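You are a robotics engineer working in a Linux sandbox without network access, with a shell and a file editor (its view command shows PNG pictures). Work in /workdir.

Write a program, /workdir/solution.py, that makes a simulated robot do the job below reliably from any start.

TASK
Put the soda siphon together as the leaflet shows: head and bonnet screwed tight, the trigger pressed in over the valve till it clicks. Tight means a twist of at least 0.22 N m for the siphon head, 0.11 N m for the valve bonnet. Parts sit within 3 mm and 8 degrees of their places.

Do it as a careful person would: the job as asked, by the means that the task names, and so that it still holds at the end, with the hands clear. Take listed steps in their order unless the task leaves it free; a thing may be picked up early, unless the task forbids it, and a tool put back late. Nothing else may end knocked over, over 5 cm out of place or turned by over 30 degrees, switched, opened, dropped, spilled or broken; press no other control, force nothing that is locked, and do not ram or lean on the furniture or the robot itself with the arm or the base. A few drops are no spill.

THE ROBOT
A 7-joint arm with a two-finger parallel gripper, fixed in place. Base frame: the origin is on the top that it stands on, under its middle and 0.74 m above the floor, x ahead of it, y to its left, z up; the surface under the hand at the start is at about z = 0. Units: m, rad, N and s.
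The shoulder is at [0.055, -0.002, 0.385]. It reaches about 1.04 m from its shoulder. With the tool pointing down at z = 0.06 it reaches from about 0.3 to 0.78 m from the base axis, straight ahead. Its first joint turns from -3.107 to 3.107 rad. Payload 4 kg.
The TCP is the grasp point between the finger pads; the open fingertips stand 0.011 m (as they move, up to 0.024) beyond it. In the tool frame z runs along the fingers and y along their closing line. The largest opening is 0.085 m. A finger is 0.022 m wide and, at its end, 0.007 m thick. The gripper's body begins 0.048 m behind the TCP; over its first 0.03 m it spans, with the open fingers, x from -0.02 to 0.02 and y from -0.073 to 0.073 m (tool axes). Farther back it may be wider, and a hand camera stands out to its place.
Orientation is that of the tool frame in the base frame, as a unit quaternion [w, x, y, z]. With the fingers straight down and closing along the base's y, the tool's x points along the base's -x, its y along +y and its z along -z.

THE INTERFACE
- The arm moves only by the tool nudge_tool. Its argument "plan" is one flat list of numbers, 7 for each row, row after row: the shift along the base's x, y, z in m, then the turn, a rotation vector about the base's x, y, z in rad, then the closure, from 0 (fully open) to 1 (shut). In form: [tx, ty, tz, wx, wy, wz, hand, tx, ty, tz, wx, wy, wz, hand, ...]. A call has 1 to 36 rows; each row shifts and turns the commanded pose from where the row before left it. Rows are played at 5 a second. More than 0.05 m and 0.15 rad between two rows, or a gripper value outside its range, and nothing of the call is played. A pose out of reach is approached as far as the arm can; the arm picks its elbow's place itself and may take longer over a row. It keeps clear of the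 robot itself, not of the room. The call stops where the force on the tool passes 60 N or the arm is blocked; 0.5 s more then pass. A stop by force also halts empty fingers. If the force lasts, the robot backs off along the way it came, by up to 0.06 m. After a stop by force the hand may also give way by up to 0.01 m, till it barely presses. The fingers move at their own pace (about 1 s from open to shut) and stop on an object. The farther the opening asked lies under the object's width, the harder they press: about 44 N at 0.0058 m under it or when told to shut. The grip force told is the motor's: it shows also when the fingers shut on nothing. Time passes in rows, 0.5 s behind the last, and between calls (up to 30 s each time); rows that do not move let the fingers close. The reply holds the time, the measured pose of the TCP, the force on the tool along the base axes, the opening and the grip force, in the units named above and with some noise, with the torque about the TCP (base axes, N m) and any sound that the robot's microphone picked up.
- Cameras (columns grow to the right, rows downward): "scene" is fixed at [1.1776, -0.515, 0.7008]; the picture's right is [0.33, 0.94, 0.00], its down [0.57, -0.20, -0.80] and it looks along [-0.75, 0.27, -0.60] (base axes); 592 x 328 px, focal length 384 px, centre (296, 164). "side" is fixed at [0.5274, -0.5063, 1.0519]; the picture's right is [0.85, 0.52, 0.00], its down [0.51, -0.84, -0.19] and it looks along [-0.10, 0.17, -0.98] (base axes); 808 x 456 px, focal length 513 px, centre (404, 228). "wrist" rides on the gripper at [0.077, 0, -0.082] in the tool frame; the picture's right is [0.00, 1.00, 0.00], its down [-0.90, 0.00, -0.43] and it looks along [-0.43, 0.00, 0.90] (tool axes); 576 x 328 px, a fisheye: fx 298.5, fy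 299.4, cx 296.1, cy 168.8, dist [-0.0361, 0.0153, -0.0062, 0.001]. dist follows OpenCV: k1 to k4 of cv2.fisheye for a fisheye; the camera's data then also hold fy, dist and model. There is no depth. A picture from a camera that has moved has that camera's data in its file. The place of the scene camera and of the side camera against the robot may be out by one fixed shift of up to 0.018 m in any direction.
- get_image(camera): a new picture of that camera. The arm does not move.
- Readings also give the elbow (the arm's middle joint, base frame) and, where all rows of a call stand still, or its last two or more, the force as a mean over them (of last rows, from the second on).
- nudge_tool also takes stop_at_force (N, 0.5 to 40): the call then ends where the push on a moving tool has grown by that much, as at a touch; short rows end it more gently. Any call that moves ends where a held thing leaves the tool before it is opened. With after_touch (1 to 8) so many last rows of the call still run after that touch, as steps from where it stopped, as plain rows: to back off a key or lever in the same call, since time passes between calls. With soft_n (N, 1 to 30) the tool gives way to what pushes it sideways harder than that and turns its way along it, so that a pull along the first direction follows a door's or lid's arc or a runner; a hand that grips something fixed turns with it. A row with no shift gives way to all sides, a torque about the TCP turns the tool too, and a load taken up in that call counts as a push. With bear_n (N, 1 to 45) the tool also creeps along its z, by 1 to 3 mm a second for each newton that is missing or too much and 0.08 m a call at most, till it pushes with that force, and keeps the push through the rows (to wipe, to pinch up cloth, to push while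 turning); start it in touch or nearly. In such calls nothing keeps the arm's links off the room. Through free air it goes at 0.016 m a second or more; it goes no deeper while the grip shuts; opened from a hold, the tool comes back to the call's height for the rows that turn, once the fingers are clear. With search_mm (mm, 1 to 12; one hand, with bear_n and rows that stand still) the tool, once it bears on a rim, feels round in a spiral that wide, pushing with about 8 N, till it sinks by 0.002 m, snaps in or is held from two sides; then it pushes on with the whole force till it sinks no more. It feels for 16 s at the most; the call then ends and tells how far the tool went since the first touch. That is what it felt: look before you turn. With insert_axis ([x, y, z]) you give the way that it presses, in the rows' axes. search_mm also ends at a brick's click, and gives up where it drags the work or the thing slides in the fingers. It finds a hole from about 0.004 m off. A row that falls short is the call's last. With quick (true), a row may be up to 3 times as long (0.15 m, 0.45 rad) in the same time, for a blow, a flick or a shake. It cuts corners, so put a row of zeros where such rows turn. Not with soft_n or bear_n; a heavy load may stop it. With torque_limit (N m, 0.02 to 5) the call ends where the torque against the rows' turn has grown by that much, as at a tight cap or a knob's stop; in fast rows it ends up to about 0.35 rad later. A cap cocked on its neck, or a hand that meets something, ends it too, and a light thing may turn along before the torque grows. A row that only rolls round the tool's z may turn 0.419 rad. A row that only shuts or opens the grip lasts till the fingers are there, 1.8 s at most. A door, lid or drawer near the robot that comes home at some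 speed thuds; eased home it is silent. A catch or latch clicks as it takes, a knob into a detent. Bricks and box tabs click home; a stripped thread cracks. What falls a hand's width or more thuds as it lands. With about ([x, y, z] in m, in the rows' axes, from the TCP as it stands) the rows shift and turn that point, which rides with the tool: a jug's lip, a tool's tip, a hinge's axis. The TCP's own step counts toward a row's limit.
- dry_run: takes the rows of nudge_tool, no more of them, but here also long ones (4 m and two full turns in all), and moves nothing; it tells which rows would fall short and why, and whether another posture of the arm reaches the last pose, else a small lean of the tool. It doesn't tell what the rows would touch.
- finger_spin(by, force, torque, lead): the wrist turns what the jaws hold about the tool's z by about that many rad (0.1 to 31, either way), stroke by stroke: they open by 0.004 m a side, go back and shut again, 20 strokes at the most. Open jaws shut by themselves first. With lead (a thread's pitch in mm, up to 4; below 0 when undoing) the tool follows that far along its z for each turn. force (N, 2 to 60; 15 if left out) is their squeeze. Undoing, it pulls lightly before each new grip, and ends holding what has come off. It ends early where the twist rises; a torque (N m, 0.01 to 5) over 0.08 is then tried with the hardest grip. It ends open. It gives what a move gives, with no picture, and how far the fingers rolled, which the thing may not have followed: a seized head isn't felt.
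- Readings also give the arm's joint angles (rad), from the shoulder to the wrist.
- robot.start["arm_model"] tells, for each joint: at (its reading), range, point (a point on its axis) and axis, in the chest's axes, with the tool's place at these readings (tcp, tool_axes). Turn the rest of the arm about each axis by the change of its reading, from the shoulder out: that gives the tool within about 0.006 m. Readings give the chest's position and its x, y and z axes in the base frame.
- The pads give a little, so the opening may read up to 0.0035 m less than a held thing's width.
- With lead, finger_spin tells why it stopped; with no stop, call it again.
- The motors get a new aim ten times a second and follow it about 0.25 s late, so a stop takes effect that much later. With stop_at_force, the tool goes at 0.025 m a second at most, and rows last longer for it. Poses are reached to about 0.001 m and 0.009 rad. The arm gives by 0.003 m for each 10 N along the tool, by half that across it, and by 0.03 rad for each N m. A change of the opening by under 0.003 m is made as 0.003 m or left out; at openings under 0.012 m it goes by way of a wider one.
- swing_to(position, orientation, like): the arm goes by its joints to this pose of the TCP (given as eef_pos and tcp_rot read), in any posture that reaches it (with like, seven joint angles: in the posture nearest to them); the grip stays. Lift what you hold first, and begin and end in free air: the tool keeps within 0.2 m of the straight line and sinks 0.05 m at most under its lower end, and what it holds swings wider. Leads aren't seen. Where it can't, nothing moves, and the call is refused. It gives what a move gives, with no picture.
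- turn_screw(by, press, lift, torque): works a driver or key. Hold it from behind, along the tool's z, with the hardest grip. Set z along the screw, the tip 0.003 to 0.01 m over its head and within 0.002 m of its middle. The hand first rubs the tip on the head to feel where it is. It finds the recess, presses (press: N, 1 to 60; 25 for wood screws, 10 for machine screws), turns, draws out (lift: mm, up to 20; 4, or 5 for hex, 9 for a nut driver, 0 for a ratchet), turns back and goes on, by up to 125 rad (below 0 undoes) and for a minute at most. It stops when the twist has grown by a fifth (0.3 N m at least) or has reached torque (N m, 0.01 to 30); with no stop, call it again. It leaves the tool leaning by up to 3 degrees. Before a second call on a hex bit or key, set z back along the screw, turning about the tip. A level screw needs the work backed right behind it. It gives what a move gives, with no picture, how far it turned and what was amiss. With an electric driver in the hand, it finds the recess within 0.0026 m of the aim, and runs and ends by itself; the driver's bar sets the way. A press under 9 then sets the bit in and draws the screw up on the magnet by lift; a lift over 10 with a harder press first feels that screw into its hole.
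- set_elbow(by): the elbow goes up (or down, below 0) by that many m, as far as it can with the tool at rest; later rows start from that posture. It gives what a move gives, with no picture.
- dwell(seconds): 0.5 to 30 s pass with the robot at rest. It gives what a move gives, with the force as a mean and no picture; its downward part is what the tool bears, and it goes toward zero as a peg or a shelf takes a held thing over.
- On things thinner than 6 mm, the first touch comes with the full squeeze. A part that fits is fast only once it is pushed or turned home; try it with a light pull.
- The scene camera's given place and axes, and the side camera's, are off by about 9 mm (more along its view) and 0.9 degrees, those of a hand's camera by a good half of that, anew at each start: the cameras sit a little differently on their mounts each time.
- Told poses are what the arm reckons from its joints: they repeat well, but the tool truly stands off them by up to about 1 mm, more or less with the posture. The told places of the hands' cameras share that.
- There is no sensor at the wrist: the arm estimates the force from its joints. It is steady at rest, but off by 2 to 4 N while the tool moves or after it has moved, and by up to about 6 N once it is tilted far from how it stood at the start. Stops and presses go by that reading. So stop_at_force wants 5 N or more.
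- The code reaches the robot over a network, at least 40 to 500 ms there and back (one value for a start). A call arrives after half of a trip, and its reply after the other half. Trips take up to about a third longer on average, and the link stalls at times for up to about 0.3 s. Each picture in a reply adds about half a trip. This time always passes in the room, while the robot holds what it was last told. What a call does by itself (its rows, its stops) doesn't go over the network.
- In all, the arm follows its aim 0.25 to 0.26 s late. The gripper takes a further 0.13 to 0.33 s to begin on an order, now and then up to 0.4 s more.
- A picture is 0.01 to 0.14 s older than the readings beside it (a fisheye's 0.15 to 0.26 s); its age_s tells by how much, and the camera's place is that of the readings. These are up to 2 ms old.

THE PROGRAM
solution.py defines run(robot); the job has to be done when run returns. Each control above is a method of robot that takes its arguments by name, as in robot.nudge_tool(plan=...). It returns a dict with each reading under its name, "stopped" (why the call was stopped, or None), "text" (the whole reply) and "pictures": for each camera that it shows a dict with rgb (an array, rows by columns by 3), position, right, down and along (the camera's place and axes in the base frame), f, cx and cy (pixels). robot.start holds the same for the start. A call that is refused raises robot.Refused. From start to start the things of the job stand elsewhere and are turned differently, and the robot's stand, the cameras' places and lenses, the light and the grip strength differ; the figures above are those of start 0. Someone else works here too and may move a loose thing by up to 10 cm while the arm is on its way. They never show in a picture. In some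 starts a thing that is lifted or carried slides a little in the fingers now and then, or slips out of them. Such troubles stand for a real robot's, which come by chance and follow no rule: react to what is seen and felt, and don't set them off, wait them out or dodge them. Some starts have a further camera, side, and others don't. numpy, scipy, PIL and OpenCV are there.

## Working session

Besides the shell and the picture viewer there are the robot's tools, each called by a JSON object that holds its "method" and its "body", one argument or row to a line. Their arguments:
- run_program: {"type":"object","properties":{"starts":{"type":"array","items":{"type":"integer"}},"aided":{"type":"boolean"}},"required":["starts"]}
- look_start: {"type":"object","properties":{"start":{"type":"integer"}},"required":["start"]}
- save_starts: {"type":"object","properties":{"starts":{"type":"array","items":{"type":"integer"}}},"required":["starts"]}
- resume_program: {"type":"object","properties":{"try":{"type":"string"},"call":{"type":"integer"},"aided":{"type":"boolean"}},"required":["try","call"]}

Start 0 reads:
clock: 0.0
eef_pos: [0.2197, -0.4037, 0.352]
tcp_rot: [0.0, 0.0, 1.0, 0.0]
contact_force: [0.0, 0.0, 0.0]
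wrist_torque: [0.0, 0.0, 0.0]
width: 0.0851
grip_force: 0.0
joint angles: [-1.143, 0.346, 0.073, 1.614, -0.028, 1.183, -1.92]
elbow: [0.1142, -0.1329, 0.7799]
chest position: [-0.0002, -0.0001, 0.3847]
chest axes: [[1.0, -0.0004, 0.0], [0.0004, 1.0, 0.0], [0.0, 0.0, 1.0]]
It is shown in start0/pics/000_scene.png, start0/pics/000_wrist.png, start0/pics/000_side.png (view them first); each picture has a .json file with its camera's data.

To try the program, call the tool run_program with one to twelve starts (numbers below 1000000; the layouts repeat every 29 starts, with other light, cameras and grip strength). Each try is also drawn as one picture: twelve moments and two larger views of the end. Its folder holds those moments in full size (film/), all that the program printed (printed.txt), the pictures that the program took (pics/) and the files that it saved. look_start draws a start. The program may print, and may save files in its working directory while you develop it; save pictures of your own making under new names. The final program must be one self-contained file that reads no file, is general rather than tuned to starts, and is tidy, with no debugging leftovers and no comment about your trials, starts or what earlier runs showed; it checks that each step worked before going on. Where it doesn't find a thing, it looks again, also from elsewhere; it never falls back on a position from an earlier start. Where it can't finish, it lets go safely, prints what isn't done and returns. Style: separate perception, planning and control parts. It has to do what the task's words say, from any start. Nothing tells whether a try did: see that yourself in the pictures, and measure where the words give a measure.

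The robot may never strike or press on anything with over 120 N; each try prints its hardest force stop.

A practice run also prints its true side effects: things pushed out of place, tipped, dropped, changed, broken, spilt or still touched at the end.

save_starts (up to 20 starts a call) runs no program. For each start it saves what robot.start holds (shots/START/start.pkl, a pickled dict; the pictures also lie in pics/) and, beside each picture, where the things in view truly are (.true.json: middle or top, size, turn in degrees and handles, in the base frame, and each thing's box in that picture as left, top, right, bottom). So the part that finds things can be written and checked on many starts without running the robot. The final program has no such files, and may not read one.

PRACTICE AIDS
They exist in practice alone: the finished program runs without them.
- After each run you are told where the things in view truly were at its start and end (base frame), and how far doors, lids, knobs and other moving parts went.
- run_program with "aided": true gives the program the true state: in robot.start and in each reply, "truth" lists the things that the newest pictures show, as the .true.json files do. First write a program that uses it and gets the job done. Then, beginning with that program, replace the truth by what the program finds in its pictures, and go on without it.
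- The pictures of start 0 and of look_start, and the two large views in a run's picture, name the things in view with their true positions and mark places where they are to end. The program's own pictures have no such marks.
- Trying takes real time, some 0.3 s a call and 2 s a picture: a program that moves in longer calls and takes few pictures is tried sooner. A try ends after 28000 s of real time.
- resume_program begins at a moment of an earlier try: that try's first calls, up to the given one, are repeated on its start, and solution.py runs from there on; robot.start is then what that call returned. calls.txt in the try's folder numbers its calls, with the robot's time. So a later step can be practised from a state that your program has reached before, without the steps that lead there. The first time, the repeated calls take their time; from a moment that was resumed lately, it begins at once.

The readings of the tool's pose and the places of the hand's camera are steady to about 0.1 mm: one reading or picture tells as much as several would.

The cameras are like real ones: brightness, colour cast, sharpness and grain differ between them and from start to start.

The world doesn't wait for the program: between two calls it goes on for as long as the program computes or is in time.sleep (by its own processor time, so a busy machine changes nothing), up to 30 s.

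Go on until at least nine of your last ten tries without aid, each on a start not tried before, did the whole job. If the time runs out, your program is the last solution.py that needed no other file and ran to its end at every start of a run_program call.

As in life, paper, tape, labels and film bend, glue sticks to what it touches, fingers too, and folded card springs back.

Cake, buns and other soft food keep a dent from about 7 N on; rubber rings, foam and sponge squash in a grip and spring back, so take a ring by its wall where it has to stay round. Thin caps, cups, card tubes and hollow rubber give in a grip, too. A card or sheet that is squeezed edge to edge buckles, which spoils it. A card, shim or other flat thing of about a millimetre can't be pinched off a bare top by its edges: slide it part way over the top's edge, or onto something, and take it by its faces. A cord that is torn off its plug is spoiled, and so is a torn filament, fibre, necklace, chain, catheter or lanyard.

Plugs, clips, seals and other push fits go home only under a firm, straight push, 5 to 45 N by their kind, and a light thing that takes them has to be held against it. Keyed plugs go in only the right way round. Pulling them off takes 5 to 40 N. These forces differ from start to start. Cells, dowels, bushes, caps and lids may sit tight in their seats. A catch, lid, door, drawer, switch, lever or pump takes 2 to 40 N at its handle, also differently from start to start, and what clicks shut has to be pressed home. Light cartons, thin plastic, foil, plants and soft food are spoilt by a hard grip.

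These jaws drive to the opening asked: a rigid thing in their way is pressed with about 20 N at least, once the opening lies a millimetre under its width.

```bash
cd /workdir; ls -laR . | head -60; for f in start0/pics/*.json; do echo $f; cat $f; echo; done; nproc; free -g; python3 -c "import cv2, scipy, numpy; print(cv2.__version__, scipy.__version__, numpy.__version__)"; pip list 2>/dev/null
```

```text
.:
total 16
drwxr-xr-x  4 agent agent 4096 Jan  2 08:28 .
drwxr-xr-x 22 root  root  4096 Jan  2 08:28 ..
drwxr-xr-x  2 agent agent 4096 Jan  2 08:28 pics
drwxr-xr-x  3 agent agent 4096 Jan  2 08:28 start0

./pics:
total 8
drwxr-xr-x 2 agent agent 4096 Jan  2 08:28 .
drwxr-xr-x 4 agent agent 4096 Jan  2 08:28 ..

./start0:
total 12
drwxr-xr-x 3 agent agent 4096 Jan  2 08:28 .
drwxr-xr-x 4 agent agent 4096 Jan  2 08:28 ..
drwxr-xr-x 2 agent agent 4096 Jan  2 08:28 pics

./start0/pics:
total 1148
drwxr-xr-x 2 agent agent   4096 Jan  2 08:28 .
drwxr-xr-x 3 agent agent   4096 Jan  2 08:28 ..
-rw-r--r-- 1 agent agent    195 Jan  1  1970 000_scene.json
-rw-r--r-- 1 agent agent 285185 Jan  1  1970 000_scene.png
-rw-r--r-- 1 agent agent    196 Jan  1  1970 000_side.json
-rw-r--r-- 1 agent agent 591518 Jan  1  1970 000_side.png
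-rw-r--r-- 1 agent agent    272 Jan  1  1970 000_wrist.json
-rw-r--r-- 1 agent agent 270621 Jan  1  1970 000_wrist.png
start0/pics/000_scene.json
{"position": [1.1776, -0.515, 0.7008], "right": [0.3329, 0.943, 0.0], "down": [0.5667, -0.2001, -0.7992], "along": [-0.7537, 0.2661, -0.601], "f": 384.5, "cx": 296.0, "cy": 164.0, "age_s": 0.113}
start0/pics/000_side.json
{"position": [0.5274, -0.5063, 1.0519], "right": [0.8516, 0.5242, 0.0], "down": [0.5143, -0.8354, -0.1938], "along": [-0.1016, 0.165, -0.981], "f": 513.3, "cx": 404.0, "cy": 228.0, "age_s": 0.109}
start0/pics/000_wrist.json
{"position": [0.1417, -0.4039, 0.4336], "right": [0.0018, 1.0, -0.0004], "down": [0.903, -0.0015, 0.4296], "along": [0.4296, -0.0011, -0.903], "f": 298.5, "cx": 296.1, "cy": 168.8, "fy": 299.4, "dist": [-0.0361, 0.0153, -0.0062, 0.001], "model": "fisheye", "age_s": 0.186}
2
               total        used        free      shared  buff/cache   available
Mem:               3           0           3           0           0           3
Swap:              0           0           0
4.12.0 1.16.1 2.3.5
```

View /workdir/start0/pics/000_scene.png

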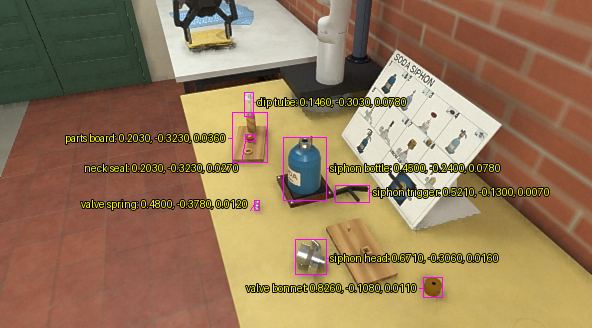

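View /workdir/start0/pics/000_wrist.png

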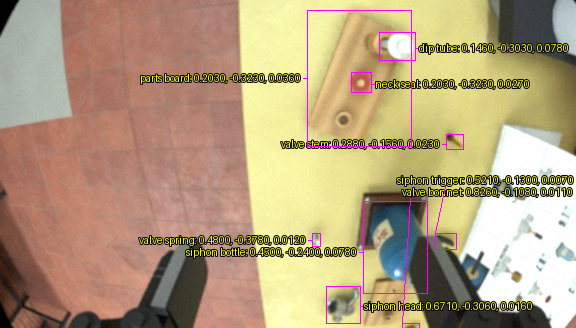

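View /workdir/start0/pics/000_side.png

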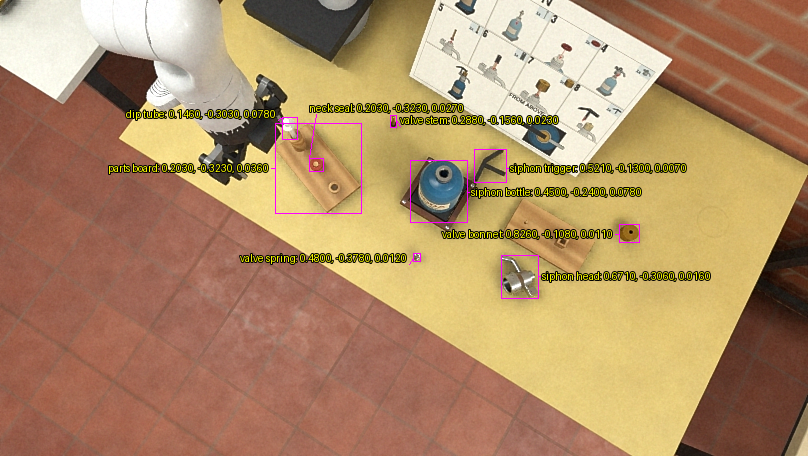

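{"method": "save_starts", "body": {
  "starts": [0,1,2,3,4,5,6,7,8,9,10,11,12,13,14,15,16,17,18,19]
}}

```text
shots/0: start.pkl, pics/000_scene.true.json, pics/000_wrist.true.json, pics/000_side.true.json
shots/1: start.pkl, pics/000_scene.true.json, pics/000_wrist.true.json, pics/000_side.true.json
shots/2: start.pkl, pics/000_scene.true.json, pics/000_wrist.true.json, pics/000_side.true.json
shots/3: start.pkl, pics/000_scene.true.json, pics/000_wrist.true.json, pics/000_side.true.json
shots/4: start.pkl, pics/000_scene.true.json, pics/000_wrist.true.json, pics/000_side.true.json
shots/5: start.pkl, pics/000_scene.true.json, pics/000_wrist.true.json, pics/000_side.true.json
shots/6: start.pkl, pics/000_scene.true.json, pics/000_wrist.true.json, pics/000_side.true.json
shots/7: start.pkl, pics/000_scene.true.json, pics/000_wrist.true.json, pics/000_side.true.json
shots/8: start.pkl, pics/000_scene.true.json, pics/000_wrist.true.json, pics/000_side.true.json
shots/9: start.pkl, pics/000_scene.true.json, pics/000_wrist.true.json, pics/000_side.true.json
shots/10: start.pkl, pics/000_scene.true.json, pics/000_wrist.true.json, pics/000_side.true.json
shots/11: start.pkl, pics/000_scene.true.json, pics/000_wrist.true.json, pics/000_side.true.json
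shots/12: start.pkl, pics/000_scene.true.json, pics/000_wrist.true.json, pics/000_side.true.json
shots/13: start.pkl, pics/000_scene.true.json, pics/000_wrist.true.json, pics/000_side.true.json
shots/14: start.pkl, pics/000_scene.true.json, pics/000_wrist.true.json, pics/000_side.true.json
shots/15: start.pkl, pics/000_scene.true.json, pics/000_wrist.true.json, pics/000_side.true.json
shots/16: start.pkl, pics/000_scene.true.json, pics/000_wrist.true.json, pics/000_side.true.json
shots/17: start.pkl, pics/000_scene.true.json, pics/000_wrist.true.json, pics/000_side.true.json
shots/18: start.pkl, pics/000_scene.true.json, pics/000_wrist.true.json, pics/000_side.true.json
shots/19: start.pkl, pics/000_scene.true.json, pics/000_wrist.true.json, pics/000_side.true.json
```

```bash
cd /workdir; ls shots/0 shots/0/pics; cat shots/0/pics/000_side.true.json; echo; cat shots/0/pics/000_wrist.true.json; python3 -c "
import pickle
s=pickle.load(open('shots/0/start.pkl','rb'))
for k,v in s.items():
    if k=='pictures':
        for c,p in v.items(): print(c,{kk:(vv if kk!='rgb' else vv.shape) for kk,vv in p.items()})
    else: print(k,v)
"
```

```text
shots/0:
pics
start.pkl

shots/0/pics:
000_scene.json
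000_scene.png
000_scene.true.json
000_side.json
000_side.png
000_side.true.json
000_wrist.json
000_wrist.png
000_wrist.true.json
{"time_s": 0.0, "things": [{"name": "dip tube", "centre": [0.146, -0.303, 0.078], "size": [0.027, 0.027, 0.132], "yaw": -19.0, "tilt": 0, "foot_top_z": [0.012, 0.144], "box": [282, 117, 297, 139]}, {"name": "neck seal", "centre": [0.203, -0.323, 0.027], "size": [0.027, 0.027, 0.005], "yaw": -19.0, "tilt": 0, "foot_top_z": [0.024, 0.029], "box": [309, 158, 323, 171]}, {"name": "valve stem", "centre": [0.288, -0.156, 0.023], "size": [0.013, 0.013, 0.046], "yaw": -100.0, "tilt": 0, "foot_top_z": [0.0, 0.046], "box": [390, 115, 396, 127]}, {"name": "valve spring", "centre": [0.48, -0.378, 0.012], "size": [0.013, 0.013, 0.024], "yaw": 133.0, "tilt": 0, "foot_top_z": [0.0, 0.024], "box": [413, 253, 420, 261]}, {"name": "siphon head", "centre": [0.671, -0.306, 0.016], "size": [0.101, 0.042, 0.058], "yaw": 146.0, "tilt": 100, "foot_top_z": [-0.022, 0.054], "box": [501, 255, 538, 298]}, {"name": "valve bonnet", "centre": [0.826, -0.108, 0.011], "size": [0.032, 0.032, 0.022], "yaw": -52.0, "tilt": 0, "foot_top_z": [0.0, 0.022], "box": [619, 224, 639, 242]}, {"name": "siphon trigger", "centre": [0.521, -0.13, 0.007], "size": [0.084, 0.014, 0.055], "yaw": -85.0, "tilt": 90, "foot_top_z": [0.0, 0.014], "box": [474, 149, 506, 182]}, {"name": "parts board", "centre": [0.203, -0.323, 0.036], "size": [0.18, 0.09, 0.072], "yaw": -19.0, "tilt": 0, "foot_top_z": [0.0, 0.072], "box": [275, 123, 361, 213]}, {"name": "siphon bottle", "centre": [0.45, -0.24, 0.078], "size": [0.088, 0.088, 0.155], "yaw": 0.0, "tilt": 0, "foot_top_z": [0.0, 0.155], "box": [410, 160, 467, 222]}]}
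{"time_s": 0.0, "things": [{"name": "dip tube", "centre": [0.146, -0.303, 0.078], "size": [0.027, 0.027, 0.132], "yaw": -19.0, "tilt": 0, "foot_top_z": [0.012, 0.144], "box": [379, 32, 415, 60]}, {"name": "neck seal", "centre": [0.203, -0.323, 0.027], "size": [0.027, 0.027, 0.005], "yaw": -19.0, "tilt": 0, "foot_top_z": [0.024, 0.029], "box": [351, 72, 371, 92]}, {"name": "valve stem", "centre": [0.288, -0.156, 0.023], "size": [0.013, 0.013, 0.046], "yaw": -100.0, "tilt": 0, "foot_top_z": [0.0, 0.046], "box": [446, 134, 463, 149]}, {"name": "valve spring", "centre": [0.48, -0.378, 0.012], "size": [0.013, 0.013, 0.024], "yaw": 133.0, "tilt": 0, "foot_top_z": [0.0, 0.024], "box": [312, 233, 320, 246]}, {"name": "siphon head", "centre": [0.671, -0.306, 0.016], "size": [0.101, 0.042, 0.058], "yaw": 146.0, "tilt": 100, "foot_top_z": [-0.022, 0.054], "box": [326, 286, 360, 323]}, {"name": "valve bonnet", "centre": [0.826, -0.108, 0.011], "size": [0.032, 0.032, 0.022], "yaw": -52.0, "tilt": 0, "foot_top_z": [0.0, 0.022], "box": [402, 323, 419, 339]}, {"name": "siphon trigger", "centre": [0.521, -0.13, 0.007], "size": [0.084, 0.014, 0.055], "yaw": -85.0, "tilt": 90, "foot_top_z": [0.0, 0.014], "box": [435, 233, 456, 249]}, {"name": "parts board", "centre": [0.203, -0.323, 0.036], "size": [0.18, 0.09, 0.072], "yaw": -19.0, "tilt": 0, "foot_top_z": [0.0, 0.072], "box": [307, 10, 411, 146]}, {"name": "siphon bottle", "centre": [0.45, -0.24, 0.078], "size": [0.088, 0.088, 0.155], "yaw": 0.0, "tilt": 0, "foot_top_z": [0.0, 0.155], "box": [363, 201, 427, 293]}]}stopped None
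text clock: 0.0
eef_pos: [0.2197, -0.4037, 0.352]
tcp_rot: [0.0, 0.0, 1.0, 0.0]
contact_force: [0.0, 0.0, 0.0]
wrist_torque: [0.0, 0.0, 0.0]
width: 0.0851
grip_force: 0.0
joint angles: [-1.143, 0.346, 0.073, 1.614, -0.028, 1.183, -1.92]
elbow: [0.1142, -0.1329, 0.7799]
chest position: [-0.0002, -0.0001, 0.3847]
chest axes: [[1.0, -0.0004, 0.0], [0.0004, 1.0, 0.0], [0.0, 0.0, 1.0]]
clock 0.0
eef_pos [0.2197, -0.4037, 0.352]
tcp_rot [0.0, 0.0, 1.0, 0.0]
contact_force [0.0, 0.0, 0.0]
wrist_torque [0.0, 0.0, 0.0]
width 0.0851
grip_force 0.0
joint angles [-1.143, 0.346, 0.073, 1.614, -0.028, 1.183, -1.92]
elbow [0.1142, -0.1329, 0.7799]
chest position [-0.0002, -0.0001, 0.3847]
chest axes [[1.0, -0.0004, 0.0], [0.0004, 1.0, 0.0], [0.0, 0.0, 1.0]]
scene {'position': array([ 1.1776, -0.515 ,  0.7008]), 'right': array([0.3329, 0.943 , 0.    ]), 'down': array([ 0.5667, -0.2001, -0.7992]), 'along': array([-0.7537,  0.2661, -0.601 ]), 'f': 384.5, 'cx': 296.0, 'cy': 164.0, 'age_s': 0.113, 'rgb': (328, 592, 3)}
wrist {'position': array([ 0.1417, -0.4039,  0.4336]), 'right': array([ 1.8e-03,  1.0e+00, -4.0e-04]), 'down': array([ 0.903 , -0.0015,  0.4296]), 'along': array([ 0.4296, -0.0011, -0.903 ]), 'f': 298.5, 'cx': 296.1, 'cy': 168.8, 'fy': 299.4, 'dist': array([-0.0361,  0.0153, -0.0062,  0.001 ]), 'model': 'fisheye', 'age_s': 0.186, 'rgb': (328, 576, 3)}
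side {'position': array([ 0.5274, -0.5063,  1.0519]), 'right': array([0.8516, 0.5242, 0.    ]), 'down': array([ 0.5143, -0.8354, -0.1938]), 'along': array([-0.1016,  0.165 , -0.981 ]), 'f': 513.3, 'cx': 404.0, 'cy': 228.0, 'age_s': 0.109, 'rgb': (456, 808, 3)}
arm_model {'at': [-1.14302, 0.3461, 0.07383, 1.61391, -0.02723, 1.18298, -1.91916], 'range': [[-3.05433, 3.05433], [-2.19911, 2.19911], [-3.05433, 3.05433], [0.03491, 2.53073], [-3.05433, 3.05433], [-2.04204, 2.04204], [-3.05433, 3.05433]], 'point': [[0.06, 0.0, -0.1283], [0.0551, -0.0022, 0.0], [0.0789, -0.0698, 0.1979], [0.1145, -0.1325, 0.3957], [0.1862, -0.3117, 0.3166], [0.2198, -0.4038, 0.2765], [0.22, -0.4036, 0.109]], 'axis': [[0.0, 0.0, 1.0], [0.9099, 0.4148, 0.0], [-0.1407, 0.3087, -0.9407], [0.9362, 0.3505, -0.025], [-0.3156, 0.8701, 0.3786], [0.9401, 0.341, 0.0001], [0.0001, -0.0005, 1.0]], 'slides': [False, False, False, False, False, False, False], 'tcp': [0.22, -0.4036, -0.033], 'tool_axes': [[-1.0, 0.0004, 0.0001], [0.0004, 1.0, 0.0005], [-0.0001, 0.0005, -1.0]]}
```

{"method": "save_starts", "body": {
  "starts": [20,21,22,23,24,25,26,27,28]
}}

```text
shots/20: start.pkl, pics/000_scene.true.json, pics/000_wrist.true.json, pics/000_side.true.json
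shots/21: start.pkl, pics/000_scene.true.json, pics/000_wrist.true.json, pics/000_side.true.json
shots/22: start.pkl, pics/000_scene.true.json, pics/000_wrist.true.json, pics/000_side.true.json
shots/23: start.pkl, pics/000_scene.true.json, pics/000_wrist.true.json, pics/000_side.true.json
shots/24: start.pkl, pics/000_scene.true.json, pics/000_wrist.true.json, pics/000_side.true.json
shots/25: start.pkl, pics/000_scene.true.json, pics/000_wrist.true.json, pics/000_side.true.json
shots/26: start.pkl, pics/000_scene.true.json, pics/000_wrist.true.json, pics/000_side.true.json
shots/27: start.pkl, pics/000_scene.true.json, pics/000_wrist.true.json, pics/000_side.true.json
shots/28: start.pkl, pics/000_scene.true.json, pics/000_wrist.true.json, pics/000_side.true.json
```

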